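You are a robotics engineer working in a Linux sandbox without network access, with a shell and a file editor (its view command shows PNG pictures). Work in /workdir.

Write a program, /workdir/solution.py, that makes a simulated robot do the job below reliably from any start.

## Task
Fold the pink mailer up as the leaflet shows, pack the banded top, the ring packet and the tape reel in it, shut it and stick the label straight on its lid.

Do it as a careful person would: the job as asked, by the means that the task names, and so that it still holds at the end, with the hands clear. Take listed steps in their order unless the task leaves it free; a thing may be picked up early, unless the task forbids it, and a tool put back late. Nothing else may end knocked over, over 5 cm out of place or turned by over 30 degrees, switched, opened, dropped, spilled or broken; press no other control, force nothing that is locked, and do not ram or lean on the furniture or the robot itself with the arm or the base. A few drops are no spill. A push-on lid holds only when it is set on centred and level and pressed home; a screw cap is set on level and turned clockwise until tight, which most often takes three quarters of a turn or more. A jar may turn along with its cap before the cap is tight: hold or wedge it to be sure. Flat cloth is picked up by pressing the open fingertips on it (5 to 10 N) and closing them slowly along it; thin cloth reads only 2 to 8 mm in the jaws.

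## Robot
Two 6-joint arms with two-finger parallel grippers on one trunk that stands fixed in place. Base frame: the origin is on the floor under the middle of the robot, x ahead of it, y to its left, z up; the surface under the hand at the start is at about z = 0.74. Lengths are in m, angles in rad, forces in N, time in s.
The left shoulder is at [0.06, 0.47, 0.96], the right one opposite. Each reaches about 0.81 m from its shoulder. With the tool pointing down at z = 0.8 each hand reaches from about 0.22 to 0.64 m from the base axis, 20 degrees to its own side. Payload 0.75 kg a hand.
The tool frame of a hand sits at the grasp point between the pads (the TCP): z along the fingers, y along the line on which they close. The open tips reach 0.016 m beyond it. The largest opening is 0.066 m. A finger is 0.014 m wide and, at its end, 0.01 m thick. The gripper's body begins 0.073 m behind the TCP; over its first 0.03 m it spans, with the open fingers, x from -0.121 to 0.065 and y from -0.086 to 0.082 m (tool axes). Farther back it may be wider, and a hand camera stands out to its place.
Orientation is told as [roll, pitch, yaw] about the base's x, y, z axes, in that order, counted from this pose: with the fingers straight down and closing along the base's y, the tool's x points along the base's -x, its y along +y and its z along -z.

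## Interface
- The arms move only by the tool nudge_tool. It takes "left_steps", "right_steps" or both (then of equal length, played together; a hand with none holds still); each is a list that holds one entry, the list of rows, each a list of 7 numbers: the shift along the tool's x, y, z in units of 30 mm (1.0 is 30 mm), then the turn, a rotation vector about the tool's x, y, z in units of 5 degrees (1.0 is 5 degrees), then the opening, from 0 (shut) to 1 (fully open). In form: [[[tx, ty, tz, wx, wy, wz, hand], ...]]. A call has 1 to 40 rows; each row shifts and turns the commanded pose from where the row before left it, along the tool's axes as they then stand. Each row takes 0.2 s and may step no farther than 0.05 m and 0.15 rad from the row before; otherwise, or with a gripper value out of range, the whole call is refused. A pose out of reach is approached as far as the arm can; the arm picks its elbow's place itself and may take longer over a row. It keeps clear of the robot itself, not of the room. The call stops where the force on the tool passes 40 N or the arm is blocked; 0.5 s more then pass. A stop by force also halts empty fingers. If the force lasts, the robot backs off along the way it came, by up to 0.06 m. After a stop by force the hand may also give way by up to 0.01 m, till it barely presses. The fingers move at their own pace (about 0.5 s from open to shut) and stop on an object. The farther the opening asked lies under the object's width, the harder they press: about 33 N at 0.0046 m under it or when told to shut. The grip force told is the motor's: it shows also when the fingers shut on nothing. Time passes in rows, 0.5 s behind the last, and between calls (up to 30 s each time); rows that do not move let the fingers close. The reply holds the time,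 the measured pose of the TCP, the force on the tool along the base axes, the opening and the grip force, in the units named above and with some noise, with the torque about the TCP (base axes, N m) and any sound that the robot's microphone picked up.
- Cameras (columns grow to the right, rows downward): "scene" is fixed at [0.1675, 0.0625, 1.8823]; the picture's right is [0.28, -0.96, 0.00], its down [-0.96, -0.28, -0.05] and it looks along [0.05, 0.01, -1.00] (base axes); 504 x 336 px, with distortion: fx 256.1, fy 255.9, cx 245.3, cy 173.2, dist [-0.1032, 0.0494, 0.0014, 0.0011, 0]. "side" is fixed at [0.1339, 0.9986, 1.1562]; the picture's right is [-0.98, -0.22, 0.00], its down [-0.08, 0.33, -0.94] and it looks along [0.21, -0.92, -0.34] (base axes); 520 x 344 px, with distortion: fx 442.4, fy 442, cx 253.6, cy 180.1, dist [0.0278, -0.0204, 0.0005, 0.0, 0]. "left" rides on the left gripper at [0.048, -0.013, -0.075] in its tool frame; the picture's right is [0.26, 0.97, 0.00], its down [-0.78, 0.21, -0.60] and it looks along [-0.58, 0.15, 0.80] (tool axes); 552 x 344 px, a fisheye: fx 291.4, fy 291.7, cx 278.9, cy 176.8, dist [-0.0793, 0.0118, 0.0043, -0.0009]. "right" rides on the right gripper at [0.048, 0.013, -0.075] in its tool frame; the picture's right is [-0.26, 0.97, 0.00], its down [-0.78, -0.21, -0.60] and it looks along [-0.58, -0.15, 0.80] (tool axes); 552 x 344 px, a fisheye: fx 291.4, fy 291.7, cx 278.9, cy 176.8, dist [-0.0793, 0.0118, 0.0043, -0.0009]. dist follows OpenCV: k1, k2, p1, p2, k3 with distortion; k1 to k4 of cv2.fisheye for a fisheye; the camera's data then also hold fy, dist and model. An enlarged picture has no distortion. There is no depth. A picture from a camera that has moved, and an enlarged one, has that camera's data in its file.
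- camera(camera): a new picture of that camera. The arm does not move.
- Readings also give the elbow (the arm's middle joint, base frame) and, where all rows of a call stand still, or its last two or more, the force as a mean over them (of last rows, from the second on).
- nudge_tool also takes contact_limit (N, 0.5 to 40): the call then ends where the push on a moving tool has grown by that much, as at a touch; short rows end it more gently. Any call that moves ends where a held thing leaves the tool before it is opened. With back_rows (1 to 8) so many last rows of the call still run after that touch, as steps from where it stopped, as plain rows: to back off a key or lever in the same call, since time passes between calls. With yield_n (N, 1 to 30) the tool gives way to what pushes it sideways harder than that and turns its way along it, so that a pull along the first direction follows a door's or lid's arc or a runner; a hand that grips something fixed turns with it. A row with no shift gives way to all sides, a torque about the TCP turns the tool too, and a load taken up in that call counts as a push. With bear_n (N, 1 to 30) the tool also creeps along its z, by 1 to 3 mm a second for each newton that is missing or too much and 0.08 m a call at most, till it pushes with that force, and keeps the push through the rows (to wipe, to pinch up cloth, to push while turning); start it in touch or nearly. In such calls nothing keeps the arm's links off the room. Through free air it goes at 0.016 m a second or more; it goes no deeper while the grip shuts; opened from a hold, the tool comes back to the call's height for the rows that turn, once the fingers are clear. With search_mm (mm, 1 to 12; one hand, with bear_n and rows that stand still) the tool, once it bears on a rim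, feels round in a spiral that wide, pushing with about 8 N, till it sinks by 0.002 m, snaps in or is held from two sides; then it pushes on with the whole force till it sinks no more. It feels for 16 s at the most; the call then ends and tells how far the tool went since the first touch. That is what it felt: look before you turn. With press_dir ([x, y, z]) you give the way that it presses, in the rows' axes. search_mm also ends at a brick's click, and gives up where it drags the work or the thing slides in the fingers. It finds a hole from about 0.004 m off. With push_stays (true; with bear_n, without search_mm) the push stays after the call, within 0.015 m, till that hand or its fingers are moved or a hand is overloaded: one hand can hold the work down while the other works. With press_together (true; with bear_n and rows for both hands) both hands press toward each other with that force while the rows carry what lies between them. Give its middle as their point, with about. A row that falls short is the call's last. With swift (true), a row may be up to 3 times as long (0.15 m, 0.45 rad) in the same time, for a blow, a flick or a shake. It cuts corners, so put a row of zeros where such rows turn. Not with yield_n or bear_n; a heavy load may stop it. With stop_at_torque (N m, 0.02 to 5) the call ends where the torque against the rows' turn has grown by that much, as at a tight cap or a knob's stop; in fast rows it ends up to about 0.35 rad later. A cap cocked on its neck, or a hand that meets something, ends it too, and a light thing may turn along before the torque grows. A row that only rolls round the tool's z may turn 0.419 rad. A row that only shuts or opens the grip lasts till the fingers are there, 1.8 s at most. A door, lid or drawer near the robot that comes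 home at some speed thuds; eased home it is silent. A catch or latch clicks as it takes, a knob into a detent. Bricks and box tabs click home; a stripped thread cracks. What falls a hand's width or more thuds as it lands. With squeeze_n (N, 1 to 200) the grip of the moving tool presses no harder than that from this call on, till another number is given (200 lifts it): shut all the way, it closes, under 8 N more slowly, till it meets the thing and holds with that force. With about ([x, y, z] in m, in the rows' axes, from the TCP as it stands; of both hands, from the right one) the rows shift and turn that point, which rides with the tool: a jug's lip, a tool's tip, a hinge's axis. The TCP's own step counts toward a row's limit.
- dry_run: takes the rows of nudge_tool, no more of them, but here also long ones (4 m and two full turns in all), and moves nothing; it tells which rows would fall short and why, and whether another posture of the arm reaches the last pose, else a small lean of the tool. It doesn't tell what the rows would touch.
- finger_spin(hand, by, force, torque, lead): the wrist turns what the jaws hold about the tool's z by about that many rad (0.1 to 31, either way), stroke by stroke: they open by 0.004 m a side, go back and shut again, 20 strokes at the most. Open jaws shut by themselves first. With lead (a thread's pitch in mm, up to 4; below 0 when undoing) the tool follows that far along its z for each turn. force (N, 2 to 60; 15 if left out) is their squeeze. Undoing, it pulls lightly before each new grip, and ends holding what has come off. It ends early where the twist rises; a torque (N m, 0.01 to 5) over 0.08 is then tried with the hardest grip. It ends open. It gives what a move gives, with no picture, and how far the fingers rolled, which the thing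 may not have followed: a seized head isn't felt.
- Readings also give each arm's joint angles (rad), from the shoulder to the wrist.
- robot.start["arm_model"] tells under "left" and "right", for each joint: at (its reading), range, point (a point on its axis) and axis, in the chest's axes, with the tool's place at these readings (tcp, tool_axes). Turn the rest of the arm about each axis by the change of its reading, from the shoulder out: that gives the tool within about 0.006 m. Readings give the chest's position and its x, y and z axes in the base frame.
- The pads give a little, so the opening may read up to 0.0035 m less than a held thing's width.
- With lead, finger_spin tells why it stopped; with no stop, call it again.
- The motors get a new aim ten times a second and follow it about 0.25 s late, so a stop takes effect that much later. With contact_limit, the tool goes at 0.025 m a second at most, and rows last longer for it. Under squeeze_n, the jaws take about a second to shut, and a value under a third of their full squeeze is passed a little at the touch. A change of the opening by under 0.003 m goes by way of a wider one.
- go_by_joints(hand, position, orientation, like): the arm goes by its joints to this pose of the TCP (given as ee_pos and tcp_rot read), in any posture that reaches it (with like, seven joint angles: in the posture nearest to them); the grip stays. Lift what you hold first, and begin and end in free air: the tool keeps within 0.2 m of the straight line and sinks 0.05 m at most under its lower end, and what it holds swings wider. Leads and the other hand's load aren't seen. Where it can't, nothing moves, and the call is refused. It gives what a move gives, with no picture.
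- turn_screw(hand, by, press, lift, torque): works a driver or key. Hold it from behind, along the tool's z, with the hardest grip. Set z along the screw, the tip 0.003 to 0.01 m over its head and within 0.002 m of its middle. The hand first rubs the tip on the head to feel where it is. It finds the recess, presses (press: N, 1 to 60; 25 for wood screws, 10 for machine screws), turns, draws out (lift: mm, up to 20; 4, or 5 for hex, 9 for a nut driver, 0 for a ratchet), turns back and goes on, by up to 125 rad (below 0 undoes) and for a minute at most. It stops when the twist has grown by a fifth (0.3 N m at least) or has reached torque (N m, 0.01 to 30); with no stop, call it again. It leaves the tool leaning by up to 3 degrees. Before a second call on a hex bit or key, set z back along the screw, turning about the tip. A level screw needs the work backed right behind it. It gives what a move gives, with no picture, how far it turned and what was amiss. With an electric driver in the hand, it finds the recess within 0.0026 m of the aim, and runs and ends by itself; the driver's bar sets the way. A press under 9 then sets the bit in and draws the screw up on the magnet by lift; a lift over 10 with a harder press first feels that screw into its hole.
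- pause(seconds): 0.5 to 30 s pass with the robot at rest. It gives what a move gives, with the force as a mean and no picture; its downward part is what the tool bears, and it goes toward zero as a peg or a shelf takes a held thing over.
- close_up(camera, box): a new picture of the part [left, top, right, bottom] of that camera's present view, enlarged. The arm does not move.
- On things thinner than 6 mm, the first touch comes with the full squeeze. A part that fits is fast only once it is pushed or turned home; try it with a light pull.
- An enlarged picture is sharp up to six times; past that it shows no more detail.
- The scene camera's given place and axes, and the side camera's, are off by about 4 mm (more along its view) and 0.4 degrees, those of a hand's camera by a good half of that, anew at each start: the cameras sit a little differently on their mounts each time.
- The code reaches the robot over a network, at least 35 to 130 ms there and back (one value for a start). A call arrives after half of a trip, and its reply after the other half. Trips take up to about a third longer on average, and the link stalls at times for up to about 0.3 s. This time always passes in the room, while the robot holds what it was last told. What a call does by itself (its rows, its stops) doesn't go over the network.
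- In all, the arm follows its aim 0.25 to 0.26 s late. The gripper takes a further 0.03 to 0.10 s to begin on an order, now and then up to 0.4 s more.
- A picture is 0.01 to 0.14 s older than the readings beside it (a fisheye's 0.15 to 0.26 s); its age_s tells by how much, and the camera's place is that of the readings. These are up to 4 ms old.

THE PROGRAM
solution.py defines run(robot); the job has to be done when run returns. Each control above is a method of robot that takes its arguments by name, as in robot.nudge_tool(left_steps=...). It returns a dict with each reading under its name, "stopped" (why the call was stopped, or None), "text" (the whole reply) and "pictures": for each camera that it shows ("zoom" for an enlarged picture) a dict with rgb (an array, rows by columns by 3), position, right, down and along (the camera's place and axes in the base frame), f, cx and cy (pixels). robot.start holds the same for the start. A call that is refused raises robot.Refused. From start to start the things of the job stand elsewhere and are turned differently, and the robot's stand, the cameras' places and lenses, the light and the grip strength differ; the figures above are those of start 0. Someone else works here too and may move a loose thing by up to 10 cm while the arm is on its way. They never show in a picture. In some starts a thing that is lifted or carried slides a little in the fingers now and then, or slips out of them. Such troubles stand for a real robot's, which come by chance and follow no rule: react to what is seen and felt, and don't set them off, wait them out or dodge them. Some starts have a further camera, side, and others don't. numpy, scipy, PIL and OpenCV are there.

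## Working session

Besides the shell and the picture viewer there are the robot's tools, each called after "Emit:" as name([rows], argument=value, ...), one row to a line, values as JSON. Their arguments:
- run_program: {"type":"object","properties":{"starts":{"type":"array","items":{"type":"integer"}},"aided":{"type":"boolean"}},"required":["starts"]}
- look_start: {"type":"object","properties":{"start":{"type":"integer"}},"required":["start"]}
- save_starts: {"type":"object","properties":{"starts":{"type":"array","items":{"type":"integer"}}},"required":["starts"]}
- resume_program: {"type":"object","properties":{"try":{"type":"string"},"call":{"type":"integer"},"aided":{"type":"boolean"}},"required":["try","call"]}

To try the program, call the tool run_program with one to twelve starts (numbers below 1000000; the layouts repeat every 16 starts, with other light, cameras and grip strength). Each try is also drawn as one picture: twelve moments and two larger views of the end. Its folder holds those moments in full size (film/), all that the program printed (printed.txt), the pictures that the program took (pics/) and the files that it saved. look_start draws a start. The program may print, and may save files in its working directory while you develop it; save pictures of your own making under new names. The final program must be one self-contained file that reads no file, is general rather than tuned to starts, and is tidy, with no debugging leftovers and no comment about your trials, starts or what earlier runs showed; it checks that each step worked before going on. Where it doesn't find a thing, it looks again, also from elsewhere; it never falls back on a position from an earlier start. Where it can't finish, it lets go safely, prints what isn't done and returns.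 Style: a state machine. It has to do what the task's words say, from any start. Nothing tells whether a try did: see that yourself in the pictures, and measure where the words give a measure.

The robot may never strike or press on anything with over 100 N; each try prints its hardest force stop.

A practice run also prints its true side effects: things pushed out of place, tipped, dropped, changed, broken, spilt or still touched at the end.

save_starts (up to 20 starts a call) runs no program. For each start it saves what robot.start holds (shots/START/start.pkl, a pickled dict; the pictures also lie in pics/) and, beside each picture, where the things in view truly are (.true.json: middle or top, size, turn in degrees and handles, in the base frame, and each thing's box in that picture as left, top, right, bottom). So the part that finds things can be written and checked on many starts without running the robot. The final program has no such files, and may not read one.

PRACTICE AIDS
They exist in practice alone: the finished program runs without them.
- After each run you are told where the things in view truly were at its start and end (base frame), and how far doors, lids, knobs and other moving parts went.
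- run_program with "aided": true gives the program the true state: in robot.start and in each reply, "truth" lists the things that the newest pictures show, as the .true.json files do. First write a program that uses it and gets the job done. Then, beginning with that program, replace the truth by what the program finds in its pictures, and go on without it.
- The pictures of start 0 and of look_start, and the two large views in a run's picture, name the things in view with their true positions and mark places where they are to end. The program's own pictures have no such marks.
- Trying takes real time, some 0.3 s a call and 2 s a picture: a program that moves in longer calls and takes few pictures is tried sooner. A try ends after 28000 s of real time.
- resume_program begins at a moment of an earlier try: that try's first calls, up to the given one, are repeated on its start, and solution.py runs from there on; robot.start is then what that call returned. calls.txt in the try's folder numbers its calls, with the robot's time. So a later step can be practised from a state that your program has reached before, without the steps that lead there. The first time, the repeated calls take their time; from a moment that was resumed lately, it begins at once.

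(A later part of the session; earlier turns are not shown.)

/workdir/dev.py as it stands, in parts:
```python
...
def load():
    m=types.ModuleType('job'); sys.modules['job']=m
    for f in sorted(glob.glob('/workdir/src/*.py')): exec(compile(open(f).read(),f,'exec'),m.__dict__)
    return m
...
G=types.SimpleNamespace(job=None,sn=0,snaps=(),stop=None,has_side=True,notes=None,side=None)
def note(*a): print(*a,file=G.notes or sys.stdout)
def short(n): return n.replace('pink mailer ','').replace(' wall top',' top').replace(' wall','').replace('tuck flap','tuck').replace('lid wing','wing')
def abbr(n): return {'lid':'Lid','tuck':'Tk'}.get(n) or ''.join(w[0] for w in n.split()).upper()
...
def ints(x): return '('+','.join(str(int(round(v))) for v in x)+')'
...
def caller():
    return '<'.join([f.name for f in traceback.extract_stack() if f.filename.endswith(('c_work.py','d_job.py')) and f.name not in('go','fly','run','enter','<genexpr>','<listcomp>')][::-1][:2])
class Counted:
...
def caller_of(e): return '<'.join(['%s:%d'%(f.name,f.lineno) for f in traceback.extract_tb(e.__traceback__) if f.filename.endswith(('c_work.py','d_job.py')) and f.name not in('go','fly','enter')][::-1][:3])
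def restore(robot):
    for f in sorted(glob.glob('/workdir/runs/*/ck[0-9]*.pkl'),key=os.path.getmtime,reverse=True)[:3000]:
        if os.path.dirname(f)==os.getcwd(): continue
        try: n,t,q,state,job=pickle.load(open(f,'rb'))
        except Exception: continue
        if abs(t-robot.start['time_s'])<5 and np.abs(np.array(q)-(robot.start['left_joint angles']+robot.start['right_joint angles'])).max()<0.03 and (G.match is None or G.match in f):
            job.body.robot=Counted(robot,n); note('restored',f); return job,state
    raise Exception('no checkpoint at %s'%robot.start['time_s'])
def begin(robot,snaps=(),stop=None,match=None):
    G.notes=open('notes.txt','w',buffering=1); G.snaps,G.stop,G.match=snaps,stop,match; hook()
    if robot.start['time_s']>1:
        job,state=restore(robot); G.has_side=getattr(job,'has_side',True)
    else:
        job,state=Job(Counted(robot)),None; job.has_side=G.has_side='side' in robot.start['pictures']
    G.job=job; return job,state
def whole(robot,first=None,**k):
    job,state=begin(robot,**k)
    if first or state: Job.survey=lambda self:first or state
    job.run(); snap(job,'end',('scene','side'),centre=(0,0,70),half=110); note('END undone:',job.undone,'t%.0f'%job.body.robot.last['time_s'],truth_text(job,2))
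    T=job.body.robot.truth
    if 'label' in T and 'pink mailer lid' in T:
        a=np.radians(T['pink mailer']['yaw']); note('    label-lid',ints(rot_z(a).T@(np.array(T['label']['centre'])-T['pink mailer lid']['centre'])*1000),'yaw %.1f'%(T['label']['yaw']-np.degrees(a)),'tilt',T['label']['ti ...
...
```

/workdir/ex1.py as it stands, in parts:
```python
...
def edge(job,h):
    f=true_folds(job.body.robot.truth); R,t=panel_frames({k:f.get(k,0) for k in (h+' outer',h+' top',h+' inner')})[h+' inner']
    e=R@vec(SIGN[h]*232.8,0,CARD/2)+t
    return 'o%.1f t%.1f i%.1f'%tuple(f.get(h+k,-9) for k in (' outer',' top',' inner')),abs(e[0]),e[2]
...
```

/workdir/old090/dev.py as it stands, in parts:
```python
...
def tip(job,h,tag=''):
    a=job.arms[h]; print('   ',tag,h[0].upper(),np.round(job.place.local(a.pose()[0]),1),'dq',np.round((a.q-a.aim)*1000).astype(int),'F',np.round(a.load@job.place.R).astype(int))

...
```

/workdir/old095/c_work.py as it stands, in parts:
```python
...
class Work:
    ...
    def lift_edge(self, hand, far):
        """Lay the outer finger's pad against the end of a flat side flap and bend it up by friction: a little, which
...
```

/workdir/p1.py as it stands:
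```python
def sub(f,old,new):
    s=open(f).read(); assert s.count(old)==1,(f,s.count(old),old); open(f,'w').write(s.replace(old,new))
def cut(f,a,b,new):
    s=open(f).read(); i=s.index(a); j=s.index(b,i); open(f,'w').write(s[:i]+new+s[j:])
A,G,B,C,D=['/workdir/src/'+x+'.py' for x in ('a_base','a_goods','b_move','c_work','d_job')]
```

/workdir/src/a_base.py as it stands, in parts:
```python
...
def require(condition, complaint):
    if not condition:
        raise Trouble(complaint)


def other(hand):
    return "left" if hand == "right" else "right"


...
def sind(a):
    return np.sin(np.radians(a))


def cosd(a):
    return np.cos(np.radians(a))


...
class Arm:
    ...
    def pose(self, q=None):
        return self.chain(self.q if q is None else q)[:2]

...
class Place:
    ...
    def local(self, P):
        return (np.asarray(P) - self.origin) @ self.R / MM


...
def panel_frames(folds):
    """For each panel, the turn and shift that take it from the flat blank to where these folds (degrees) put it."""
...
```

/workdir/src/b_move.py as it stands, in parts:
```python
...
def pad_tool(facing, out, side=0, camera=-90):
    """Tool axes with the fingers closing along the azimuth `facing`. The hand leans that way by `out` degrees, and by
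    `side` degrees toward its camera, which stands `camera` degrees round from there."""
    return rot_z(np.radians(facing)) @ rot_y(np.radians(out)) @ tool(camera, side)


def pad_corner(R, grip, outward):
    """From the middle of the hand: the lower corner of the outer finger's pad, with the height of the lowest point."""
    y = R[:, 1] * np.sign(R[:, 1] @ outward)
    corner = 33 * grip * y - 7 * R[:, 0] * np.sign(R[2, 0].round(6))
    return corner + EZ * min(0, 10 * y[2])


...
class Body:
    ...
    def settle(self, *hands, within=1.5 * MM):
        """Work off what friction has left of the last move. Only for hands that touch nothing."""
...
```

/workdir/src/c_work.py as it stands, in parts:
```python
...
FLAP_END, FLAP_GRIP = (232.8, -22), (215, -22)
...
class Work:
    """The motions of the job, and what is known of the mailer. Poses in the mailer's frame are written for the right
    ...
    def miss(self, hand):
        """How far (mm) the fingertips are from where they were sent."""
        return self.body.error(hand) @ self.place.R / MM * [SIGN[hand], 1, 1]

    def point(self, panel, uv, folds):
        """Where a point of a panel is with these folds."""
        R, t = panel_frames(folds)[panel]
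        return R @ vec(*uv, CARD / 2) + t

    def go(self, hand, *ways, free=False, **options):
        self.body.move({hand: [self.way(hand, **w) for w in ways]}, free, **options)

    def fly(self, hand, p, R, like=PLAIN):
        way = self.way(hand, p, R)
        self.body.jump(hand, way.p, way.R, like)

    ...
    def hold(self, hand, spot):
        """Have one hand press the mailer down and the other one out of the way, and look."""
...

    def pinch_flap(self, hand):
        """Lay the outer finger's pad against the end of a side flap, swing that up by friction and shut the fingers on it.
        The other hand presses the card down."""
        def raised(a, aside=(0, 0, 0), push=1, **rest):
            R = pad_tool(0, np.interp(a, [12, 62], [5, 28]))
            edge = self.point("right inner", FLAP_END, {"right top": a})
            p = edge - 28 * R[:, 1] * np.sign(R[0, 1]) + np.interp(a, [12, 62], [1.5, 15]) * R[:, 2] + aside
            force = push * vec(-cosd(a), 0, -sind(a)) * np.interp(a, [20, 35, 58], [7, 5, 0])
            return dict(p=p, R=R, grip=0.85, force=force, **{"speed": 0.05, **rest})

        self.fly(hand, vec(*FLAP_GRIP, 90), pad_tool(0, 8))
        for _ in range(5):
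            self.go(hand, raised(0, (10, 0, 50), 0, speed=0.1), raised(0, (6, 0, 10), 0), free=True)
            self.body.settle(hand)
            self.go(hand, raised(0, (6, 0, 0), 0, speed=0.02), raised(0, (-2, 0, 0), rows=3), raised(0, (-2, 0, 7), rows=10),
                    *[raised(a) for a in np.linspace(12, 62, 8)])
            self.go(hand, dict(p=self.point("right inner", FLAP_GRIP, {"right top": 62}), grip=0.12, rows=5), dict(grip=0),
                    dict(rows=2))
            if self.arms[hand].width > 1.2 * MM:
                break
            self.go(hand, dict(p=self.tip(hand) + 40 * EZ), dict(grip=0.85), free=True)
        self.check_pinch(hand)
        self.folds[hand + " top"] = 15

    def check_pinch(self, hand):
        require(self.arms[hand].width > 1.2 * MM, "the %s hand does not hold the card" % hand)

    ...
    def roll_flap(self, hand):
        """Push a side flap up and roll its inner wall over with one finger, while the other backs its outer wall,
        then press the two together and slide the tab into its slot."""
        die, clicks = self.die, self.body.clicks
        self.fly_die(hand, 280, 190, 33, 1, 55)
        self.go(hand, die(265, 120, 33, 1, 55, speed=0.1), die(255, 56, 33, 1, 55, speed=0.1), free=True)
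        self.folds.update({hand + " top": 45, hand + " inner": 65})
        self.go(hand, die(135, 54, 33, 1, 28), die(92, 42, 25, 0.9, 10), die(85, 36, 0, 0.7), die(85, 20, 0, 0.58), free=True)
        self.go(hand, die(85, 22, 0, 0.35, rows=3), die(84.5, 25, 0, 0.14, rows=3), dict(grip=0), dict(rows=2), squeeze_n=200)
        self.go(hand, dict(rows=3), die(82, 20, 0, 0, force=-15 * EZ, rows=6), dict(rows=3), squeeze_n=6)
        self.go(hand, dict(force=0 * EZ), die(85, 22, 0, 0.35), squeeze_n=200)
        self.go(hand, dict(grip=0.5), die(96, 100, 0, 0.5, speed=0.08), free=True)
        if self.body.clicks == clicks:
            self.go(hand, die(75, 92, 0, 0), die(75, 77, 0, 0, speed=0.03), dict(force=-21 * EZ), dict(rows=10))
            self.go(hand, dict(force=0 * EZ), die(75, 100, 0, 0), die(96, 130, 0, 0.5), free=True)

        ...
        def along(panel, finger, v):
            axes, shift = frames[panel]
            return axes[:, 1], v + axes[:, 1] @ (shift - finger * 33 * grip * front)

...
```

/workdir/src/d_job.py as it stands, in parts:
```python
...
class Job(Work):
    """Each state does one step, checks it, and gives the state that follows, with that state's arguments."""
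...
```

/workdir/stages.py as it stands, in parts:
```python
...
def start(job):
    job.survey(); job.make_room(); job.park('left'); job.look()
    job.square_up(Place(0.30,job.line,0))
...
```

```bash
cd /workdir; ls runs/095_start34/ck*lift_walls* runs/096_start48/ck*lift_walls* runs/096_start54/ck*lift_walls* runs/096_start59/ck*lift_walls* ; cat > ex2.py <<'EOF'
from dev import *
import dev
def tell(job,hand,tag,grip):
    T=job.body.robot.truth; n=job.body.robot.n
    f={k:T['pink mailer %s %s'%(hand,m)]['now'] if 'pink mailer %s %s'%(hand,m) in T else 0 for k,m in(('inner','inner wall'),('top','wall top'),('outer','outer wall'))}
    fresh=''.join('*' if T.get('pink mailer %s %s'%(hand,m),{}).get('n')==n else '-' for m in('inner wall','wall top','outer wall'))
    R,t=panel_frames({'right '+k:v for k,v in f.items()})['right inner']; e=R@vec(232.8,-22,0)+t
    p,Rt=job.arms[hand].pose(); m=np.diag([SIGN[hand],1,1]); y=m@job.place.R.T@Rt[:,1]; y=y*np.sign(y[0]); pad=job.tip(hand)+y*33*grip
    note('   %s %-8s I%.1f T%.1f O%.1f %s edge(%.1f,%.1f) pad(%.1f,%.1f) dw%.1f e%s F%s box%s'%(hand[0],tag,f['inner'],f['top'],f['outer'],fresh,e[0],e[2],pad[0],pad[2],job.arms[hand].width/MM-66*grip,ints(job.miss(hand)),ints(m@job.place.R.T@job.arms[hand].load),np.round(job.place.local(T['pink mailer']['centre'])[0]*SIGN[hand],1)))
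def lifts(job,hand,plan):
    job.hold(other(hand),'floor'); grip=0.85
    job.fly(hand,vec(*FLAP_GRIP,90),pad_tool(0,8))
    for top,lean0,lean1,push,depth in plan:
        def raised(a,aside=(0,0,0),k=1,**rest):
            R=pad_tool(0,np.interp(a,[12,62],[lean0,lean1])); y=R[:,1]*np.sign(R[0,1])
            end=job.point('right inner',FLAP_END,{'right top':a/2,'right inner':a/2})-1.35*EZ+depth*R[:,2]
            end[2]=max(end[2],-1-10*y[2])
            return dict(p=end-33*grip*y+aside,R=R,grip=grip,force=k*vec(-cosd(a),0,-sind(a))*np.interp(a,[20,58],[push,push*0.4]),**{'speed':0.05,**rest})
        note('  lift',hand,top,lean0,lean1,push,depth)
        job.go(hand,raised(0,(10,0,30),0,speed=0.1),raised(0,(6,0,10),0),free=True); job.body.settle(hand)
        job.go(hand,raised(0,(6,0,0),0,speed=0.02),raised(0,(-2,0,0),rows=3)); tell(job,hand,'touch',grip)
        job.go(hand,raised(5,(-2,0,0),rows=10)); tell(job,hand,'5',grip)
        for a in (12,20,30,45,62):
            if a>top: break
            job.go(hand,raised(a,(-2,0,0))); tell(job,hand,str(a),grip); last=a
        job.go(hand,raised(last,(12+last*0.4,0,0),0),raised(0,(14,0,30),0),free=True); tell(job,hand,'rest',grip)
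def run_exp(robot,plans,**k):
    def lw(job):
        for hand,plan in zip(HANDS,plans): lifts(job,hand,plan)
    Job.lift_walls=lw; whole(robot,**k)
EOF
cat > solution.py <<'EOF'
import sys; sys.path.insert(0,'/workdir')
from ex2 import run_exp
def run(robot): run_exp(robot,[[(12,5,5,7,0),(62,5,28,7,0)],[(30,2,2,11,0),(62,5,5,11,0)]])
EOF
```

```text
runs/095_start34/ck061_lift_walls.pkl
runs/095_start34/ck098_lift_walls.pkl
runs/095_start34/ck129_lift_walls.pkl
runs/095_start34/ck159_lift_walls.pkl
runs/096_start48/ck066_lift_walls.pkl
runs/096_start48/ck151_lift_walls.pkl
runs/096_start54/ck072_lift_walls.pkl
runs/096_start54/ck144_lift_walls.pkl
runs/096_start59/ck061_lift_walls.pkl
```

Emit:
resume_program(try="096_start59", call=61, aided=true)

```text
start 59: the program ran to its end; ended at 171 s after 55 calls; force stops 0; side effects: order box is still touched; picture: runs/097_start59/film.png
truly, at the start (base frame, m): pink mailer middle [0.348, -0.078, 0.741], turned -119.0 degrees; banded top middle [0.537, 0.413, 0.754], turned -3.0 degrees; pink mailer inside top [0.352, -0.08, 0.743], turned -119.0 degrees; ring packet middle [0.422, 0.336, 0.757], turned -95.0 degrees; tape reel middle [0.354, 0.288, 0.757], turned -87.0 degrees; label middle [0.325, -0.364, 0.815], turned -91.0 degrees; pink mailer front wall middle [0.274, -0.037, 0.741], turned to -0.0 degrees (shut 90.0, open 0.0); pink mailer back wall middle [0.423, -0.119, 0.741], turned to -0.0 degrees (shut 90.0, open 0.0); pink mailer left outer wall middle [0.406, 0.027, 0.741], turned to -0.0 degrees (shut 90.0, open 0.0); pink mailer left front ear middle [0.324, 0.052, 0.741], turned to -0.0 degrees (shut 90.0, open 0.0); small green board middle [0.428, 0.317, 0.744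], turned -87.0 degrees; pink mailer left back ear middle [0.471, -0.03, 0.741], turned to 0.0 degrees (shut 90.0, open 0.0); pink mailer right outer wall middle [0.29, -0.183, 0.741], turned to -0.0 degrees (shut 90.0, open 0.0); pink mailer right front ear middle [0.225, -0.126, 0.741], turned to -0.0 degrees (shut 90.0, open 0.0); pink mailer left inner wall middle [0.444, 0.096, 0.741], turned to 0.0 degrees (shut 90.0, open 0.0); pink mailer left wall top middle [0.426, 0.062, 0.741], turned to 0.0 degrees (shut 90.0, open 0.0)
truly, at the end (base frame, m): pink mailer middle [0.319, -0.036, 0.741], turned -92.0 degrees; banded top middle [0.537, 0.413, 0.754], turned -3.0 degrees; pink mailer inside top [0.323, -0.036, 0.743], turned -92.0 degrees; ring packet middle [0.422, 0.336, 0.757], turned -95.0 degrees; tape reel middle [0.354, 0.288, 0.757], turned -87.0 degrees; label middle [0.325, -0.364, 0.815], turned -91.0 degrees; pink mailer right inner wall middle [0.314, -0.233, 0.753], turned to 20.4 degrees (shut 90.0, open 0.0); pink mailer front wall middle [0.234, -0.034, 0.742], turned to 0.1 degrees (shut 90.0, open 0.0); pink mailer right wall top middle [0.315, -0.196, 0.742], turned to -1.3 degrees (shut 90.0, open 0.0); pink mailer back wall middle [0.405, -0.039, 0.741], turned to 0.0 degrees (shut 90.0, open 0.0); pink mailer right outer wall middle [0.316, -0.156, 0.742], turned to 0.1 degrees (shut 90.0, open 0.0); pink mailer left outer wall middle [0.322, 0.084, 0.742], turned to 0.6 degrees (shut 90.0, open 0.0); pink mailer left front ear middle [0.238, 0.068, 0.742], turned to 0.0 degrees (shut 90.0, open 0.0); pink mailer right front ear middle [0.232, -0.135, 0.742], turned to 0.1 degrees (shut 90.0, open 0.0); label feeder middle [0.365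, -0.365, 0.777], turned -91.0 degrees; pink mailer left back ear middle [0.406, 0.063, 0.742], turned to 0.1 degrees (shut 90.0, open 0.0)
truly, parts that move: pink mailer front wall turns from 90 (shut) to 0 (open) degrees: -0 at the start, -0 to 0.1 on the way, 0.1 at the end; pink mailer back wall turns from 90 (shut) to 0 (open) degrees: -0 at the start, -0 to -0 on the way, 0 at the end; pink mailer left outer wall turns from 90 (shut) to 0 (open) degrees: -0 at the start, -0 to 14.9 on the way, 0.6 at the end; pink mailer left front ear turns from 90 (shut) to 0 (open) degrees: -0 at the start, -0 to -0 on the way, 0 at the end; pink mailer left back ear turns from 90 (shut) to 0 (open) degrees: 0 at the start, 0 to 0.1 on the way, 0.1 at the end; pink mailer right outer wall turns from 90 (shut) to 0 (open) degrees: -0 at the start, -0 to 1.5 on the way, 0.1 at the end; pink mailer right front ear turns from 90 (shut) to 0 (open) degrees: -0 at the start, -0 to 0.1 on the way, 0.1 at the end; pink mailer left inner wall turns from 90 (shut) to 0 (open) degrees: 0 at the start, 0 to 22.9 on the way, 7.1 at the end
```

```bash
cd /workdir; cat $(ls -d runs/* | tail -1)/notes.txt | cut -c1-150
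```

```text
restored /workdir/runs/096_start59/ck061_lift_walls.pkl
== [61] t94 survey
== [61] t94 lift_walls
  [64] look (1,-1,0) 0.99  ||  | box(-1,-4,2) y0.5 t0
  [70] look (0,1,0) 0.98  ||  | box(-1,-3,1) y0.6 t0
  lift left 12 5 5 7 0
   l touch    I-0.0 T0.0 O0.0 *** edge(232.8,0.0) pad(233.1,1.5) dw1.7 e(2,0,1) F(16,-7,8) box0.8
   l 5        I-0.0 T0.0 O0.7 *** edge(232.8,1.8) pad(232.7,3.0) dw1.5 e(2,0,-3) F(8,1,-7) box0.8
   l 12       I3.9 T3.8 O0.1 *** edge(232.3,10.1) pad(231.9,11.8) dw1.2 e(3,0,-3) F(9,0,-6) box0.8
   l rest     I0.8 T0.7 O0.3 *** edge(232.8,2.7) pad(246.6,29.3) dw-0.0 e(0,1,-1) F(0,1,-6) box0.8
  lift left 62 5 28 7 0
   l touch    I0.8 T0.7 O0.2 *** edge(232.8,2.4) pad(232.7,1.3) dw1.5 e(2,0,1) F(15,-7,7) box0.8
   l 5        I0.8 T0.9 O1.3 *** edge(232.8,5.6) pad(231.8,5.0) dw1.8 e(1,0,-1) F(7,1,-6) box0.8
   l 12       I5.2 T5.2 O0.0 *** edge(231.9,13.2) pad(231.2,12.9) dw1.4 e(2,1,-2) F(9,-1,-6) box0.8
   l 20       I9.4 T8.6 O-0.0 *** edge(229.7,22.7) pad(229.0,22.3) dw1.5 e(2,1,-3) F(3,5,-3) box-0.2
   l 30       I14.6 T13.2 O-0.0 *** edge(225.2,34.3) pad(224.5,33.6) dw1.2 e(3,0,-3) F(3,3,-1) box-0.2
   l 45       I22.7 T15.1 O6.6 *** edge(212.8,60.1) pad(209.5,51.3) dw0.3 e(0,0,-1) F(-3,6,-3) box-0.2
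   l 62       I22.9 T16.1 O14.9 *** edge(201.8,79.2) pad(193.2,63.5) dw0.3 e(0,1,-2) F(-4,5,-3) box-0.2
   l rest     I7.1 T2.1 O0.4 *** edge(232.0,12.5) pad(247.1,29.8) dw-0.3 e(0,-1,0) F(4,-4,1) box-0.2
  [90] look (1,0,0) 0.98  || LI7 | box(-1,-3,2) y-0.3 t0
  [95] look (0,0,0) 0.98  ||  | box(-1,-3,1) y-0.4 t0
  lift right 30 2 2 11 0
   r touch    I-0.0 T-0.0 O0.0 *** edge(232.8,0.0) pad(231.7,-0.0) dw2.2 e(1,-1,0) F(18,-5,9) box-1.0
   r 5        I0.1 T0.3 O1.5 *** edge(232.8,4.4) pad(231.5,4.6) dw2.2 e(1,-1,-2) F(12,0,-6) box-1.0
   r 12       I5.9 T5.3 O-0.0 *** edge(231.7,14.2) pad(230.6,14.1) dw2.2 e(1,-1,-1) F(14,-2,-4) box-1.0
   r 20       I9.6 T8.4 O-0.0 *** edge(229.7,22.6) pad(228.7,22.7) dw1.8 e(2,-1,-2) F(12,0,-4) box-1.0
   r 30       I14.9 T13.4 O-0.0 *** edge(224.9,34.8) pad(223.4,35.6) dw1.4 e(2,0,-1) F(11,-2,-2) box-1.0
   r rest     I0.4 T-0.4 O0.0 *** edge(232.8,-0.0) pad(246.5,30.3) dw-0.2 e(0,0,0) F(-1,0,4) box-1.0
  lift right 62 5 5 11 0
   r touch    I0.3 T-0.4 O0.0 *** edge(232.8,-0.2) pad(231.8,0.3) dw2.3 e(1,0,0) F(18,-6,12) box-1.0
   r 5        I0.3 T-0.4 O1.2 *** edge(232.8,3.0) pad(231.5,3.6) dw2.1 e(1,0,-3) F(11,0,-7) box-1.0
   r 12       I5.2 T4.1 O-0.0 *** edge(232.1,11.8) pad(230.8,12.4) dw1.8 e(2,0,-3) F(12,-1,-6) box-1.0
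   r 20       I9.7 T8.1 O-0.0 *** edge(229.8,22.4) pad(228.3,23.3) dw1.5 e(2,0,-2) F(12,-1,-4) box-1.0
   r 30       I15.1 T12.9 O-0.0 *** edge(225.1,34.4) pad(223.7,35.0) dw1.3 e(2,0,-2) F(10,1,-2) box-1.0
   r 45       I28.4 T14.1 O-0.0 *** edge(215.2,49.2) pad(213.1,49.9) dw1.1 e(3,0,-2) F(8,-1,-1) box-1.0
   r 62       I50.4 T13.0 O-0.0 *** edge(195.3,64.7) pad(193.5,65.6) dw0.4 e(1,0,1) F(4,-1,-2) box-1.0
   r rest     I20.4 T-1.3 O0.1 *** edge(229.4,23.0) pad(245.7,30.6) dw-0.2 e(-1,0,1) F(-1,1,2) box-1.0
END undone: ['fold the mailer up', 'pack the banded top', 'pack the ring packet', 'pack the tape reel', 'shut the lid', 'stick the label on'] t171 RI2
    label-lid (328,-151,73) yaw 1.0 tilt 0 [0.814, 0.816]
```

```bash
cd /workdir; cat > /tmp/e.py <<'EOF'
from p1 import *
cut(C,"    def pinch_flap(self, hand):","    def check_pinch",'''    def lift_edge(self, hand):
        """Lay the outer finger's pad against the end of a flat side flap, bend it up by friction and ease it back, which
        leaves its edge off the table. Tells whether the edge came along."""
        def raised(a, aside=(-2, 0, 0), push=10, **rest):
            folds = {"right top": a / 2, "right inner": a / 2}
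            return dict(p=self.point("right inner", FLAP_END, folds) - 2.3 * EZ - pad_corner(R, grip, EX) + aside, R=R, grip=grip,
                        force=-push * np.interp(a, [20, 58], [1, 0.5]) * vec(cosd(a), 0, sind(a)), **{"speed": 0.05, **rest})

        arm, R, grip = self.arms[hand], pad_tool(0, 3), 0.85
        self.go(hand, raised(0, (10, 0, 30), 0, speed=0.1), raised(0, (6, 0, 10), 0), free=True)
        self.body.settle(hand)
        unloaded = arm.width
        self.go(hand, raised(0, (6, 0, 0), 0, speed=0.02), raised(0, rows=3), raised(5, rows=10), *map(raised, (12, 22, 32, 42)),
                dict(rows=5))
        caught = arm.width - unloaded > 0.4 * MM
        self.go(hand, *map(raised, (32, 22, 14) * caught), raised(14, (10, 0, 0), 0), free=True)
        return caught

    def pinch_flap(self, hand):
        """Swing up the end of a side flap and shut the fingers on it. The other hand presses the card down."""
        def raised(a, away=0):
            R = pad_tool(0, np.interp(a, [11, 62], [10, 28]))
            edge = self.point("right inner", FLAP_END, {"right top": a})
            return dict(p=edge - 28 * R[:, 1] * np.sign(R[0, 1]) + 15 * R[:, 2] + away * EX, R=R, grip=0.85, speed=0.06,
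                        force=vec(-cosd(a), 0, -sind(a)) * np.interp(a, [30, 55], [4, 0]) * (away == 0))

        self.fly(hand, vec(*FLAP_GRIP, 90), pad_tool(0, 8))
        if self.folds.pop(hand + " top", 0) < 10:
            require(any(self.lift_edge(hand) for _ in range(5)), "the edge of the %s side flap did not rise" % hand)
        self.go(hand, raised(11, 12), free=True)
        self.go(hand, dict(raised(11), rows=3), *[raised(a) for a in np.linspace(11, 62, 8)[1:]])
        self.go(hand, dict(p=self.point("right inner", FLAP_GRIP, {"right top": 62}), grip=0.12, rows=5), dict(grip=0),
                dict(rows=2))
        self.check_pinch(hand)
        self.folds[hand + " top"] = 15

''')
EOF
PYTHONPATH=/workdir python /tmp/e.py; cat >> ex2.py <<'EOF'
def run_pinch(robot,**k):
    go=Work.go
    def go2(job,hand,*w,**o):
        go(job,hand,*w,**o)
        if 'pinch_flap' in caller(): tell(job,hand,caller().split('<')[0],job.arms[hand].grip)
    Work.go=go2
    def lw(job):
        for hand in HANDS:
            job.hold(other(hand),'floor')
            try: job.pinch_flap(hand)
            except Trouble as e: note('   FAILED',e)
            p=job.tip(hand); job.go(hand,dict(grip=0.6),dict(p=p+[30,0,60]))
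    Job.lift_walls=lw; whole(robot,**k)
EOF
sed -i "s/ and f.name not in('go','fly','run','enter'/ and f.name not in('go','go2','fly','run','enter'/" dev.py
cat > solution.py <<'EOF'
import sys; sys.path.insert(0,'/workdir')
from ex2 import run_pinch
def run(robot): run_pinch(robot)
EOF
```

```text
(no output)
```

Emit:
resume_program(try="096_start59", call=61, aided=true)

```text
start 59: the program ran to its end; ended at 155 s after 33 calls; force stops 1, the hardest at 56 N; side effects: none; picture: runs/098_start59/film.png
truly, at the start (base frame, m): pink mailer middle [0.348, -0.078, 0.741], turned -119.0 degrees; banded top middle [0.537, 0.413, 0.754], turned -3.0 degrees; pink mailer inside top [0.352, -0.08, 0.743], turned -119.0 degrees; ring packet middle [0.422, 0.336, 0.757], turned -95.0 degrees; tape reel middle [0.354, 0.288, 0.757], turned -87.0 degrees; label middle [0.325, -0.364, 0.815], turned -91.0 degrees; pink mailer front wall middle [0.274, -0.037, 0.741], turned to -0.0 degrees (shut 90.0, open 0.0); pink mailer back wall middle [0.423, -0.119, 0.741], turned to -0.0 degrees (shut 90.0, open 0.0); pink mailer left outer wall middle [0.406, 0.027, 0.741], turned to -0.0 degrees (shut 90.0, open 0.0); pink mailer left front ear middle [0.324, 0.052, 0.741], turned to -0.0 degrees (shut 90.0, open 0.0); small green board middle [0.428, 0.317, 0.744], turned -87.0 degrees; pink mailer left back ear middle [0.471, -0.03, 0.741], turned to 0.0 degrees (shut 90.0, open 0.0); pink mailer right outer wall middle [0.29, -0.183, 0.741], turned to -0.0 degrees (shut 90.0, open 0.0); pink mailer right front ear middle [0.225, -0.126, 0.741], turned to -0.0 degrees (shut 90.0, open 0.0); pink mailer left inner wall middle [0.444, 0.096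, 0.741], turned to 0.0 degrees (shut 90.0, open 0.0); pink mailer left wall top middle [0.426, 0.062, 0.741], turned to 0.0 degrees (shut 90.0, open 0.0)
truly, at the end (base frame, m): pink mailer middle [0.318, -0.036, 0.741], turned -91.0 degrees; banded top middle [0.537, 0.413, 0.754], turned -3.0 degrees; pink mailer inside top [0.322, -0.036, 0.743], turned -91.0 degrees; ring packet middle [0.422, 0.336, 0.757], turned -95.0 degrees; tape reel middle [0.354, 0.288, 0.757], turned -87.0 degrees; label middle [0.325, -0.364, 0.815], turned -91.0 degrees; pink mailer front wall middle [0.233, -0.034, 0.742], turned to 0.2 degrees (shut 90.0, open 0.0); pink mailer back wall middle [0.404, -0.038, 0.742], turned to 0.0 degrees (shut 90.0, open 0.0); pink mailer right inner wall middle [0.314, -0.234, 0.745], turned to 6.9 degrees (shut 90.0, open 0.0); pink mailer left outer wall middle [0.321, 0.084, 0.742], turned to 0.1 degrees (shut 90.0, open 0.0); pink mailer left front ear middle [0.237, 0.068, 0.742], turned to 0.0 degrees (shut 90.0, open 0.0); pink mailer right wall top middle [0.314, -0.196, 0.742], turned to -1.5 degrees (shut 90.0, open 0.0); label feeder middle [0.365, -0.365, 0.777], turned -91.0 degrees; pink mailer right outer wall middle [0.315, -0.156, 0.742], turned to 0.1 degrees (shut 90.0, open 0.0); pink mailer right front ear middle [0.232, -0.135, 0.742], turned to 0.3 degrees (shut 90.0, open 0.0); pink mailer left back ear middle [0.405, 0.064, 0.742], turned to 0.1 degrees (shut 90.0, open 0.0)
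truly, parts that move: pink mailer front wall turns from 90 (shut) to 0 (open) degrees: -0 at the start, -0 to 0.2 on the way, 0.2 at the end; pink mailer back wall turns from 90 (shut) to 0 (open) degrees: -0 at the start, -0 to -0 on the way, 0 at the end; pink mailer left outer wall turns from 90 (shut) to 0 (open) degrees: -0 at the start, -0 to 11.3 on the way, 0.1 at the end; pink mailer left front ear turns from 90 (shut) to 0 (open) degrees: -0 at the start, -0 to -0 on the way, 0 at the end; pink mailer left back ear turns from 90 (shut) to 0 (open) degrees: 0 at the start, 0 to 0.1 on the way, 0.1 at the end; pink mailer right outer wall turns from 90 (shut) to 0 (open) degrees: -0 at the start, -0 to 0.4 on the way, 0.1 at the end; pink mailer right front ear turns from 90 (shut) to 0 (open) degrees: -0 at the start, -0 to 0.3 on the way, 0.3 at the end; pink mailer left inner wall turns from 90 (shut) to 0 (open) degrees: 0 at the start, 0 to 34.7 on the way, 13.3 at the end
```

Emit:
resume_program(try="095_start34", call=61, aided=true)

```text
start 34: the program ran to its end; ended at 206 s after 54 calls; force stops 0; side effects: order box is still touched; picture: runs/099_start34/film.png
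truly, at the start (base frame, m): pink mailer middle [0.247, -0.004, 0.741], turned -64.0 degrees; banded top middle [0.423, 0.333, 0.757], turned -91.0 degrees; pink mailer inside top [0.251, -0.002, 0.743], turned -64.0 degrees; ring packet middle [0.35, 0.359, 0.757], turned -103.0 degrees; tape reel middle [0.276, 0.321, 0.757], turned -95.0 degrees; label middle [0.274, -0.375, 0.815], turned -90.0 degrees; pink mailer back wall middle [0.324, 0.033, 0.741], turned to -0.0 degrees (shut 90.0, open 0.0); pink mailer right back ear middle [0.367, -0.059, 0.741], turned to 0.0 degrees (shut 90.0, open 0.0); pink mailer right outer wall middle [0.299, -0.112, 0.741], turned to -0.0 degrees (shut 90.0, open 0.0); pink mailer front wall middle [0.17, -0.041, 0.741], turned to -0.0 degrees (shut 90.0, open 0.0); pink mailer left back ear middle [0.278, 0.124, 0.741], turned to 0.0 degrees (shut 90.0, open 0.0); pink mailer lid middle [0.4, 0.07, 0.741], turned to -0.0 degrees (shut 90.0, open 0.0); pink mailer left outer wall middle [0.195, 0.104, 0.741], turned to -0.0 degrees (shut 90.0, open 0.0); pink mailer right front ear middle [0.215, -0.132, 0.741], turned to -0.0 degrees (shut 90.0, open 0.0); pink mailer right wall top middle [0.316, -0.148, 0.741], turned to 0.0 degrees (shut 90.0, open 0.0); pink mailer right lid wing middle [0.441, -0.02, 0.741], turned to 0.0 degrees (shut 90.0, open 0.0)
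truly, at the end (base frame, m): pink mailer middle [0.298, -0.018, 0.741], turned -89.0 degrees; banded top middle [0.423, 0.333, 0.757], turned -91.0 degrees; pink mailer inside top [0.302, -0.018, 0.743], turned -89.0 degrees; ring packet middle [0.35, 0.359, 0.757], turned -103.0 degrees; tape reel middle [0.276, 0.321, 0.757], turned -95.0 degrees; label middle [0.274, -0.375, 0.815], turned -90.0 degrees; pink mailer front wall middle [0.213, -0.02, 0.742], turned to 0.1 degrees (shut 90.0, open 0.0); pink mailer back wall middle [0.384, -0.016, 0.742], turned to 0.0 degrees (shut 90.0, open 0.0); pink mailer left outer wall middle [0.295, 0.102, 0.742], turned to 0.6 degrees (shut 90.0, open 0.0); pink mailer left front ear middle [0.212, 0.082, 0.742], turned to 0.1 degrees (shut 90.0, open 0.0); pink mailer right inner wall middle [0.303, -0.215, 0.751], turned to 14.0 degrees (shut 90.0, open 0.0); pink mailer left back ear middle [0.379, 0.086, 0.742], turned to 0.3 degrees (shut 90.0, open 0.0); pink mailer right front ear middle [0.217, -0.121, 0.742], turned to 0.0 degrees (shut 90.0, open 0.0); pink mailer right outer wall middle [0.301, -0.138, 0.742], turned to 0.4 degrees (shut 90.0, open 0.0); pink mailer right wall top middle [0.302, -0.178, 0.742], turned to 0.9 degrees (shut 90.0, open 0.0); pink mailer left wall top middle [0.294, 0.142, 0.742], turned to -0.2 degrees (shut 90.0, open 0.0)
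truly, parts that move: pink mailer back wall turns from 90 (shut) to 0 (open) degrees: -0 at the start, -0 to -0 on the way, 0 at the end; pink mailer right back ear turns from 90 (shut) to 0 (open) degrees: 0 at the start, 0 to 0.1 on the way, 0.1 at the end; pink mailer right outer wall turns from 90 (shut) to 0 (open) degrees: -0 at the start, -0.1 to 13.2 on the way, 0.4 at the end; pink mailer front wall turns from 90 (shut) to 0 (open) degrees: -0 at the start, -0 to 0.1 on the way, 0.1 at the end; pink mailer left back ear turns from 90 (shut) to 0 (open) degrees: 0 at the start, 0 to 0.3 on the way, 0.3 at the end; pink mailer lid turns from 90 (shut) to 0 (open) degrees: -0 at the start, -0 to 0.1 on the way, 0 at the end; pink mailer left outer wall turns from 90 (shut) to 0 (open) degrees: -0 at the start, -0 to 0.6 on the way, 0.6 at the end; pink mailer right front ear turns from 90 (shut) to 0 (open) degrees: -0 at the start, -0 to -0 on the way, 0 at the end
```

```bash
cd /workdir; for d in $(ls -d runs/* | tail -2); do grep -v "look\|==" $d/notes.txt | cut -c1-150; done
```

```text
restored /workdir/runs/097_start59/ck061_lift_walls.pkl
   l lift_edge I-0.0 T0.1 O0.0 *** edge(232.8,0.1) pad(238.9,9.4) dw-0.2 e(0,-1,0) F(4,-4,2) box0.6
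   l lift_edge I26.8 T13.0 O-0.0 *** edge(217.3,46.5) pad(216.4,47.9) dw1.4 e(4,0,-1) F(11,-3,1) box0.6
   l lift_edge I7.2 T-1.1 O0.1 *** edge(232.5,7.6) pad(239.5,17.5) dw-0.3 e(-1,1,0) F(-6,5,-3) box0.6
   l pinch_flap I7.2 T-1.1 O0.1 *** edge(232.5,7.6) pad(241.1,2.6) dw-0.3 e(0,2,1) F(-2,1,4) box0.6
   l pinch_flap I30.2 T15.4 O11.3 *** edge(200.1,76.4) pad(188.6,54.7) dw-0.4 e(3,3,-1) F(-4,6,-3) box0.6
   l pinch_flap I34.7 T15.8 O10.7 *** edge(195.8,78.5) pad(182.6,53.6) dw2.1 e(-1,0,0) F(-3,1,2) box3.5
   r lift_edge I-0.1 T0.2 O0.2 *** edge(232.8,0.7) pad(239.7,9.5) dw-0.0 e(1,-1,0) F(4,-3,2) box-1.4
   r lift_edge I25.6 T14.1 O-0.0 *** edge(217.4,46.6) pad(215.4,47.1) dw1.3 e(3,-1,-2) F(8,-1,-1) box-1.4
   r lift_edge I6.9 T-1.6 O0.1 *** edge(232.6,6.5) pad(239.1,18.9) dw0.1 e(-2,1,2) F(-4,4,-4) box-1.4
  [90] STOP pinch_flap stopped in row 2 (right hand): the force on the tool passed its limit at 56 N (the readings are from after the stop); the comma
   FAILED stopped in row 2 (right hand): the force on the tool passed its limit at 56 N (the readings are from after the stop); the commanded pose is 
END undone: ['fold the mailer up', 'pack the banded top', 'pack the ring packet', 'pack the tape reel', 'shut the lid', 'stick the label on'] t155 RI7
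    label-lid (326,-156,73) yaw 0.0 tilt 0 [0.814, 0.816]
restored /workdir/runs/096_start50/ck061_lift_walls.pkl
   l lift_edge I-0.0 T0.1 O0.0 *** edge(232.8,0.1) pad(239.8,9.2) dw-0.5 e(1,-1,0) F(5,-3,3) box-5.4
   l lift_edge I-0.0 T0.1 O0.0 *** edge(232.8,0.1) pad(205.2,47.7) dw-0.5 e(-7,-3,-1) F(0,0,-6) box-4.4
   l lift_edge I-0.0 T0.1 O0.0 *** edge(232.8,0.1) pad(241.5,18.2) dw-0.5 e(1,1,1) F(-1,1,3) box-4.4
   l lift_edge I-0.0 T0.1 O0.0 *** edge(232.8,0.1) pad(239.3,9.4) dw-0.5 e(0,-1,0) F(5,-3,2) box-4.4
   l lift_edge I-0.0 T0.1 O0.0 *** edge(232.8,0.1) pad(206.2,47.8) dw-0.5 e(-6,-4,-1) F(1,0,-5) box-4.4
   l lift_edge I-0.0 T0.1 O0.0 *** edge(232.8,0.1) pad(240.0,17.9) dw-0.5 e(-1,0,1) F(-2,1,3) box-4.4
   l lift_edge I-0.0 T0.1 O0.0 *** edge(232.8,0.1) pad(239.0,9.1) dw-0.5 e(0,-1,-1) F(4,-5,4) box-4.4
   l lift_edge I-0.0 T0.1 O0.0 *** edge(232.8,0.1) pad(206.1,48.5) dw-0.5 e(-6,-5,0) F(1,0,-6) box-4.4
   l lift_edge I-0.0 T0.1 O0.0 *** edge(232.8,0.1) pad(239.7,17.9) dw-0.5 e(-1,0,1) F(-2,1,4) box-4.4
   l lift_edge I-0.0 T0.1 O0.0 *** edge(232.8,0.1) pad(239.5,9.5) dw-0.5 e(1,0,0) F(4,-3,3) box-4.4
   l lift_edge I0.8 T0.8 O0.0 *** edge(232.8,2.0) pad(206.7,49.4) dw-0.5 e(-6,-3,1) F(0,1,-6) box-4.4
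   l lift_edge I0.8 T0.8 O0.0 *** edge(232.8,2.0) pad(239.9,17.2) dw-0.5 e(-1,-1,0) F(-1,1,3) box-4.4
   l lift_edge I0.8 T0.8 O0.0 *** edge(232.8,2.0) pad(240.1,9.2) dw-0.5 e(1,-1,0) F(4,-3,3) box-4.4
   l lift_edge I-0.3 T-0.2 O0.5 *** edge(232.8,0.7) pad(205.9,48.9) dw-0.5 e(-7,-3,1) F(0,0,-5) box-4.4
   l lift_edge I-0.3 T-0.2 O0.5 *** edge(232.8,0.7) pad(240.1,18.5) dw-0.5 e(-1,1,1) F(-3,1,3) box-4.4
   FAILED the edge of the left side flap did not rise
   r lift_edge I-0.0 T0.4 O0.0 *** edge(232.8,0.5) pad(239.6,8.4) dw-0.0 e(1,-1,-1) F(3,-3,2) box5.0
   r lift_edge I28.6 T10.9 O-0.1 *** edge(217.7,45.8) pad(220.4,47.4) dw1.7 e(8,1,-2) F(13,-2,3) box5.0
   r lift_edge I11.6 T0.5 O0.0 *** edge(231.5,14.7) pad(239.6,16.1) dw0.3 e(-1,0,-1) F(-4,4,-5) box5.0
   r pinch_flap I11.6 T0.5 O0.0 *** edge(231.5,14.7) pad(240.4,1.8) dw0.3 e(0,0,1) F(0,1,14) box5.0
   r pinch_flap I35.2 T15.0 O9.8 *** edge(197.4,76.4) pad(189.1,54.4) dw0.5 e(4,0,-1) F(-2,4,-3) box5.0
   r pinch_flap I35.1 T13.5 O13.2 *** edge(194.5,82.0) pad(183.6,52.1) dw2.3 e(0,-1,-1) F(-2,2,1) box9.0
END undone: ['fold the mailer up', 'pack the banded top', 'pack the ring packet', 'pack the tape reel', 'shut the lid', 'stick the label on'] t205 RI1
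    label-lid (361,-198,73) yaw -1.0 tilt 0 [0.814, 0.816]
```

```bash
cd /workdir; cat > /tmp/e.py <<'EOF'
from p1 import *
sub(C,"""        self.go(hand, raised(11, 12), free=True)
        self.go(hand, dict(raised(11), rows=3), *[raised(a) for a in np.linspace(11, 62, 8)[1:]])
""","""        self.go(hand, dict(raised(12.5, 12), speed=0.03), free=True)
        self.go(hand, dict(raised(12.5), rows=3), *[raised(a) for a in np.linspace(12.5, 62, 8)[1:]])
""")
sub(C,"np.interp(a, [11, 62], [10, 28])","np.interp(a, [12, 62], [10, 28])")
sub(C,"*map(raised, (12, 22, 32, 42)),","*map(raised, (12, 22, 33, 45)),")
sub(C,"*map(raised, (32, 22, 14) * caught), raised(14, (10, 0, 0), 0)","*map(raised, (33, 22, 15) * caught), raised(15, (10, 0, 0), 0)")
cut('/workdir/dev.py',"def restore(robot):","def begin(",'''def restore(robot):
    best=[]
    for f in sorted(glob.glob('/workdir/runs/*/ck[0-9]*.pkl'),key=os.path.getmtime,reverse=True)[:3000]:
        if os.path.dirname(f)==os.getcwd() or os.path.basename(os.path.dirname(f)).split('_')[1]!=os.getcwd().split('_')[-1] and 'start' in os.getcwd(): continue
        try: n,t,q,state,job=pickle.load(open(f,'rb'))
        except Exception: continue
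        d=np.abs(np.array(q)-(robot.start['left_joint angles']+robot.start['right_joint angles'])).max()
        if abs(t-robot.start['time_s'])<5 and d<0.03 and (G.match is None or G.match in f): best.append((round(abs(t-robot.start['time_s'])+100*d,2),f,n,state,job))
    if not best: raise Exception('no checkpoint at %s'%robot.start['time_s'])
    _,f,n,state,job=min(best,key=lambda b:b[:2]); job.body.robot=Counted(robot,n); note('restored',f,os.getcwd()); return job,state
''')
EOF
PYTHONPATH=/workdir python /tmp/e.py
```

```text
(no output)
```

Emit:
resume_program(try="095_start34", call=61, aided=true)

```text
start 34: the program ran to its end; ended at 208 s after 53 calls; force stops 0; side effects: order box is still touched; picture: runs/100_start34/film.png
truly, at the start (base frame, m): pink mailer middle [0.247, -0.004, 0.741], turned -64.0 degrees; banded top middle [0.423, 0.333, 0.757], turned -91.0 degrees; pink mailer inside top [0.251, -0.002, 0.743], turned -64.0 degrees; ring packet middle [0.35, 0.359, 0.757], turned -103.0 degrees; tape reel middle [0.276, 0.321, 0.757], turned -95.0 degrees; label middle [0.274, -0.375, 0.815], turned -90.0 degrees; pink mailer back wall middle [0.324, 0.033, 0.741], turned to -0.0 degrees (shut 90.0, open 0.0); pink mailer right back ear middle [0.367, -0.059, 0.741], turned to 0.0 degrees (shut 90.0, open 0.0); pink mailer right outer wall middle [0.299, -0.112, 0.741], turned to -0.0 degrees (shut 90.0, open 0.0); pink mailer front wall middle [0.17, -0.041, 0.741], turned to -0.0 degrees (shut 90.0, open 0.0); pink mailer left back ear middle [0.278, 0.124, 0.741], turned to 0.0 degrees (shut 90.0, open 0.0); pink mailer lid middle [0.4, 0.07, 0.741], turned to -0.0 degrees (shut 90.0, open 0.0);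 pink mailer left outer wall middle [0.195, 0.104, 0.741], turned to -0.0 degrees (shut 90.0, open 0.0); pink mailer right front ear middle [0.215, -0.132, 0.741], turned to -0.0 degrees (shut 90.0, open 0.0); pink mailer right wall top middle [0.316, -0.148, 0.741], turned to 0.0 degrees (shut 90.0, open 0.0); pink mailer right lid wing middle [0.441, -0.02, 0.741], turned to 0.0 degrees (shut 90.0, open 0.0)
truly, at the end (base frame, m): pink mailer middle [0.297, -0.017, 0.741], turned -88.0 degrees; banded top middle [0.423, 0.333, 0.757], turned -91.0 degrees; pink mailer inside top [0.301, -0.016, 0.743], turned -88.0 degrees; ring packet middle [0.35, 0.359, 0.757], turned -103.0 degrees; tape reel middle [0.276, 0.321, 0.757], turned -95.0 degrees; label middle [0.274, -0.375, 0.815], turned -90.0 degrees; pink mailer front wall middle [0.212, -0.019, 0.742], turned to 0.3 degrees (shut 90.0, open 0.0); pink mailer back wall middle [0.383, -0.014, 0.742], turned to 0.1 degrees (shut 90.0, open 0.0); pink mailer left outer wall middle [0.294, 0.103, 0.742], turned to 0.1 degrees (shut 90.0, open 0.0); pink mailer left front ear middle [0.21, 0.083, 0.742], turned to 0.1 degrees (shut 90.0, open 0.0); pink mailer right inner wall middle [0.302, -0.214, 0.752], turned to 14.7 degrees (shut 90.0, open 0.0); pink mailer left back ear middle [0.378, 0.087, 0.742], turned to 0.3 degrees (shut 90.0, open 0.0); pink mailer right wall top middle [0.301, -0.176, 0.742], turned to 0.6 degrees (shut 90.0, open 0.0); pink mailer right outer wall middle [0.3, -0.137, 0.742], turned to 0.3 degrees (shut 90.0, open 0.0); pink mailer right front ear middle [0.216, -0.12, 0.742], turned to 0.2 degrees (shut 90.0, open 0.0); pink mailer left wall top middle [0.293, 0.143, 0.742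], turned to 1.9 degrees (shut 90.0, open 0.0)
truly, parts that move: pink mailer back wall turns from 90 (shut) to 0 (open) degrees: -0 at the start, -0 to 0.1 on the way, 0.1 at the end; pink mailer right back ear turns from 90 (shut) to 0 (open) degrees: 0 at the start, 0 to 0.6 on the way, 0.5 at the end; pink mailer right outer wall turns from 90 (shut) to 0 (open) degrees: -0 at the start, -0.1 to 12.6 on the way, 0.3 at the end; pink mailer front wall turns from 90 (shut) to 0 (open) degrees: -0 at the start, -0 to 0.4 on the way, 0.3 at the end; pink mailer left back ear turns from 90 (shut) to 0 (open) degrees: 0 at the start, 0 to 0.3 on the way, 0.3 at the end; pink mailer lid turns from 90 (shut) to 0 (open) degrees: -0 at the start, -0 to -0 on the way, 0 at the end; pink mailer left outer wall turns from 90 (shut) to 0 (open) degrees: -0 at the start, -0 to 12.6 on the way, 0.1 at the end; pink mailer right front ear turns from 90 (shut) to 0 (open) degrees: -0 at the start, -0 to 0.2 on the way, 0.2 at the end
```

```bash
cd /workdir; for d in $(ls -d runs/* | tail -1); do grep -v "look\|==" $d/notes.txt | cut -c1-150; done
```

```text
restored /workdir/runs/099_start34/ck061_lift_walls.pkl /workdir/runs/100_start34
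   l lift_edge I-0.0 T0.1 O0.0 *** edge(232.8,0.1) pad(240.7,8.9) dw-0.6 e(2,-1,-1) F(3,-3,3) box-5.1
   l lift_edge I-0.0 T0.1 O0.0 *** edge(232.8,0.1) pad(202.6,52.0) dw-0.6 e(-7,-4,1) F(1,0,-4) box-5.1
   l lift_edge I-0.0 T0.1 O0.0 *** edge(232.8,0.1) pad(240.1,18.7) dw-0.6 e(0,0,0) F(-1,0,3) box-5.1
   l lift_edge I-0.0 T0.1 O0.0 *** edge(232.8,0.1) pad(239.3,9.6) dw-0.6 e(1,-1,0) F(4,-4,3) box-5.1
   l lift_edge I0.7 T0.7 O0.0 *** edge(232.8,1.8) pad(205.3,50.6) dw-0.6 e(-5,-5,-1) F(0,0,-6) box-5.1
   l lift_edge I0.7 T0.7 O0.0 *** edge(232.8,1.8) pad(240.1,20.1) dw-0.6 e(0,1,2) F(-1,1,4) box-5.1
   l lift_edge I0.7 T0.7 O0.0 *** edge(232.8,1.8) pad(238.3,9.7) dw-0.6 e(-1,0,0) F(4,-3,3) box-5.1
   l lift_edge I2.0 T-1.7 O0.2 *** edge(232.8,0.7) pad(203.5,51.6) dw-0.6 e(-6,-3,0) F(0,-2,-4) box-5.1
   l lift_edge I2.0 T-1.7 O0.2 *** edge(232.8,0.7) pad(239.0,20.1) dw-0.6 e(-1,0,2) F(-2,1,3) box-5.1
   l lift_edge I2.0 T-1.7 O0.2 *** edge(232.8,0.7) pad(238.8,9.1) dw-0.6 e(0,-1,-1) F(4,-3,4) box-5.1
   l lift_edge I4.5 T1.0 O0.0 *** edge(232.6,6.8) pad(203.8,51.1) dw-0.6 e(-6,-2,0) F(-1,-1,-5) box-5.1
   l lift_edge I4.5 T0.9 O0.0 *** edge(232.6,6.7) pad(240.0,18.9) dw-0.6 e(0,-1,0) F(-1,1,3) box-4.1
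   l lift_edge I4.5 T0.9 O0.0 *** edge(232.6,6.7) pad(239.7,9.4) dw-0.6 e(1,-1,0) F(4,-3,3) box-4.1
   l lift_edge I34.7 T15.3 O0.0 *** edge(208.7,55.7) pad(206.3,50.5) dw-0.0 e(-4,0,-1) F(3,1,-5) box-4.1
   l lift_edge I14.8 T3.0 O0.5 *** edge(229.7,23.0) pad(239.8,18.7) dw-0.6 e(-1,1,0) F(-6,4,-4) box-4.1
   l pinch_flap I14.8 T3.0 O0.5 *** edge(229.7,23.0) pad(239.4,3.7) dw-0.6 e(-1,2,0) F(-1,2,2) box-4.1
   l pinch_flap I30.9 T13.0 O12.6 *** edge(200.2,77.7) pad(187.4,54.8) dw-0.2 e(2,0,-1) F(-4,5,-5) box-4.1
   l pinch_flap I38.1 T14.7 O9.0 *** edge(195.7,76.4) pad(182.2,53.2) dw1.7 e(-2,-1,0) F(-2,2,2) box-2.1
   r lift_edge I-0.1 T0.2 O0.3 *** edge(232.8,0.9) pad(239.8,8.9) dw-0.1 e(1,-1,-1) F(5,-3,3) box4.5
   r lift_edge I30.4 T10.7 O-0.1 *** edge(216.4,47.2) pad(219.2,48.3) dw1.3 e(9,0,-4) F(12,-3,2) box4.5
   r lift_edge I12.5 T0.2 O0.0 *** edge(231.4,15.4) pad(238.6,17.0) dw-0.1 e(-2,1,-1) F(-4,4,-6) box4.5
   r pinch_flap I12.5 T0.2 O0.0 *** edge(231.4,15.4) pad(240.6,2.8) dw-0.1 e(0,0,0) F(-1,1,3) box4.5
   r pinch_flap I36.9 T14.7 O8.6 *** edge(197.5,74.9) pad(188.2,53.0) dw-0.0 e(3,0,-3) F(-2,3,-4) box4.5
   r pinch_flap I36.3 T13.1 O12.6 *** edge(194.5,81.2) pad(184.1,51.6) dw1.9 e(0,-1,-2) F(-2,2,1) box9.5
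END undone: ['fold the mailer up', 'pack the banded top', 'pack the ring packet', 'pack the tape reel', 'shut the lid', 'stick the label on'] t208 RI1
    label-lid (357,-205,73) yaw -2.0 tilt 0 [0.814, 0.816]
```

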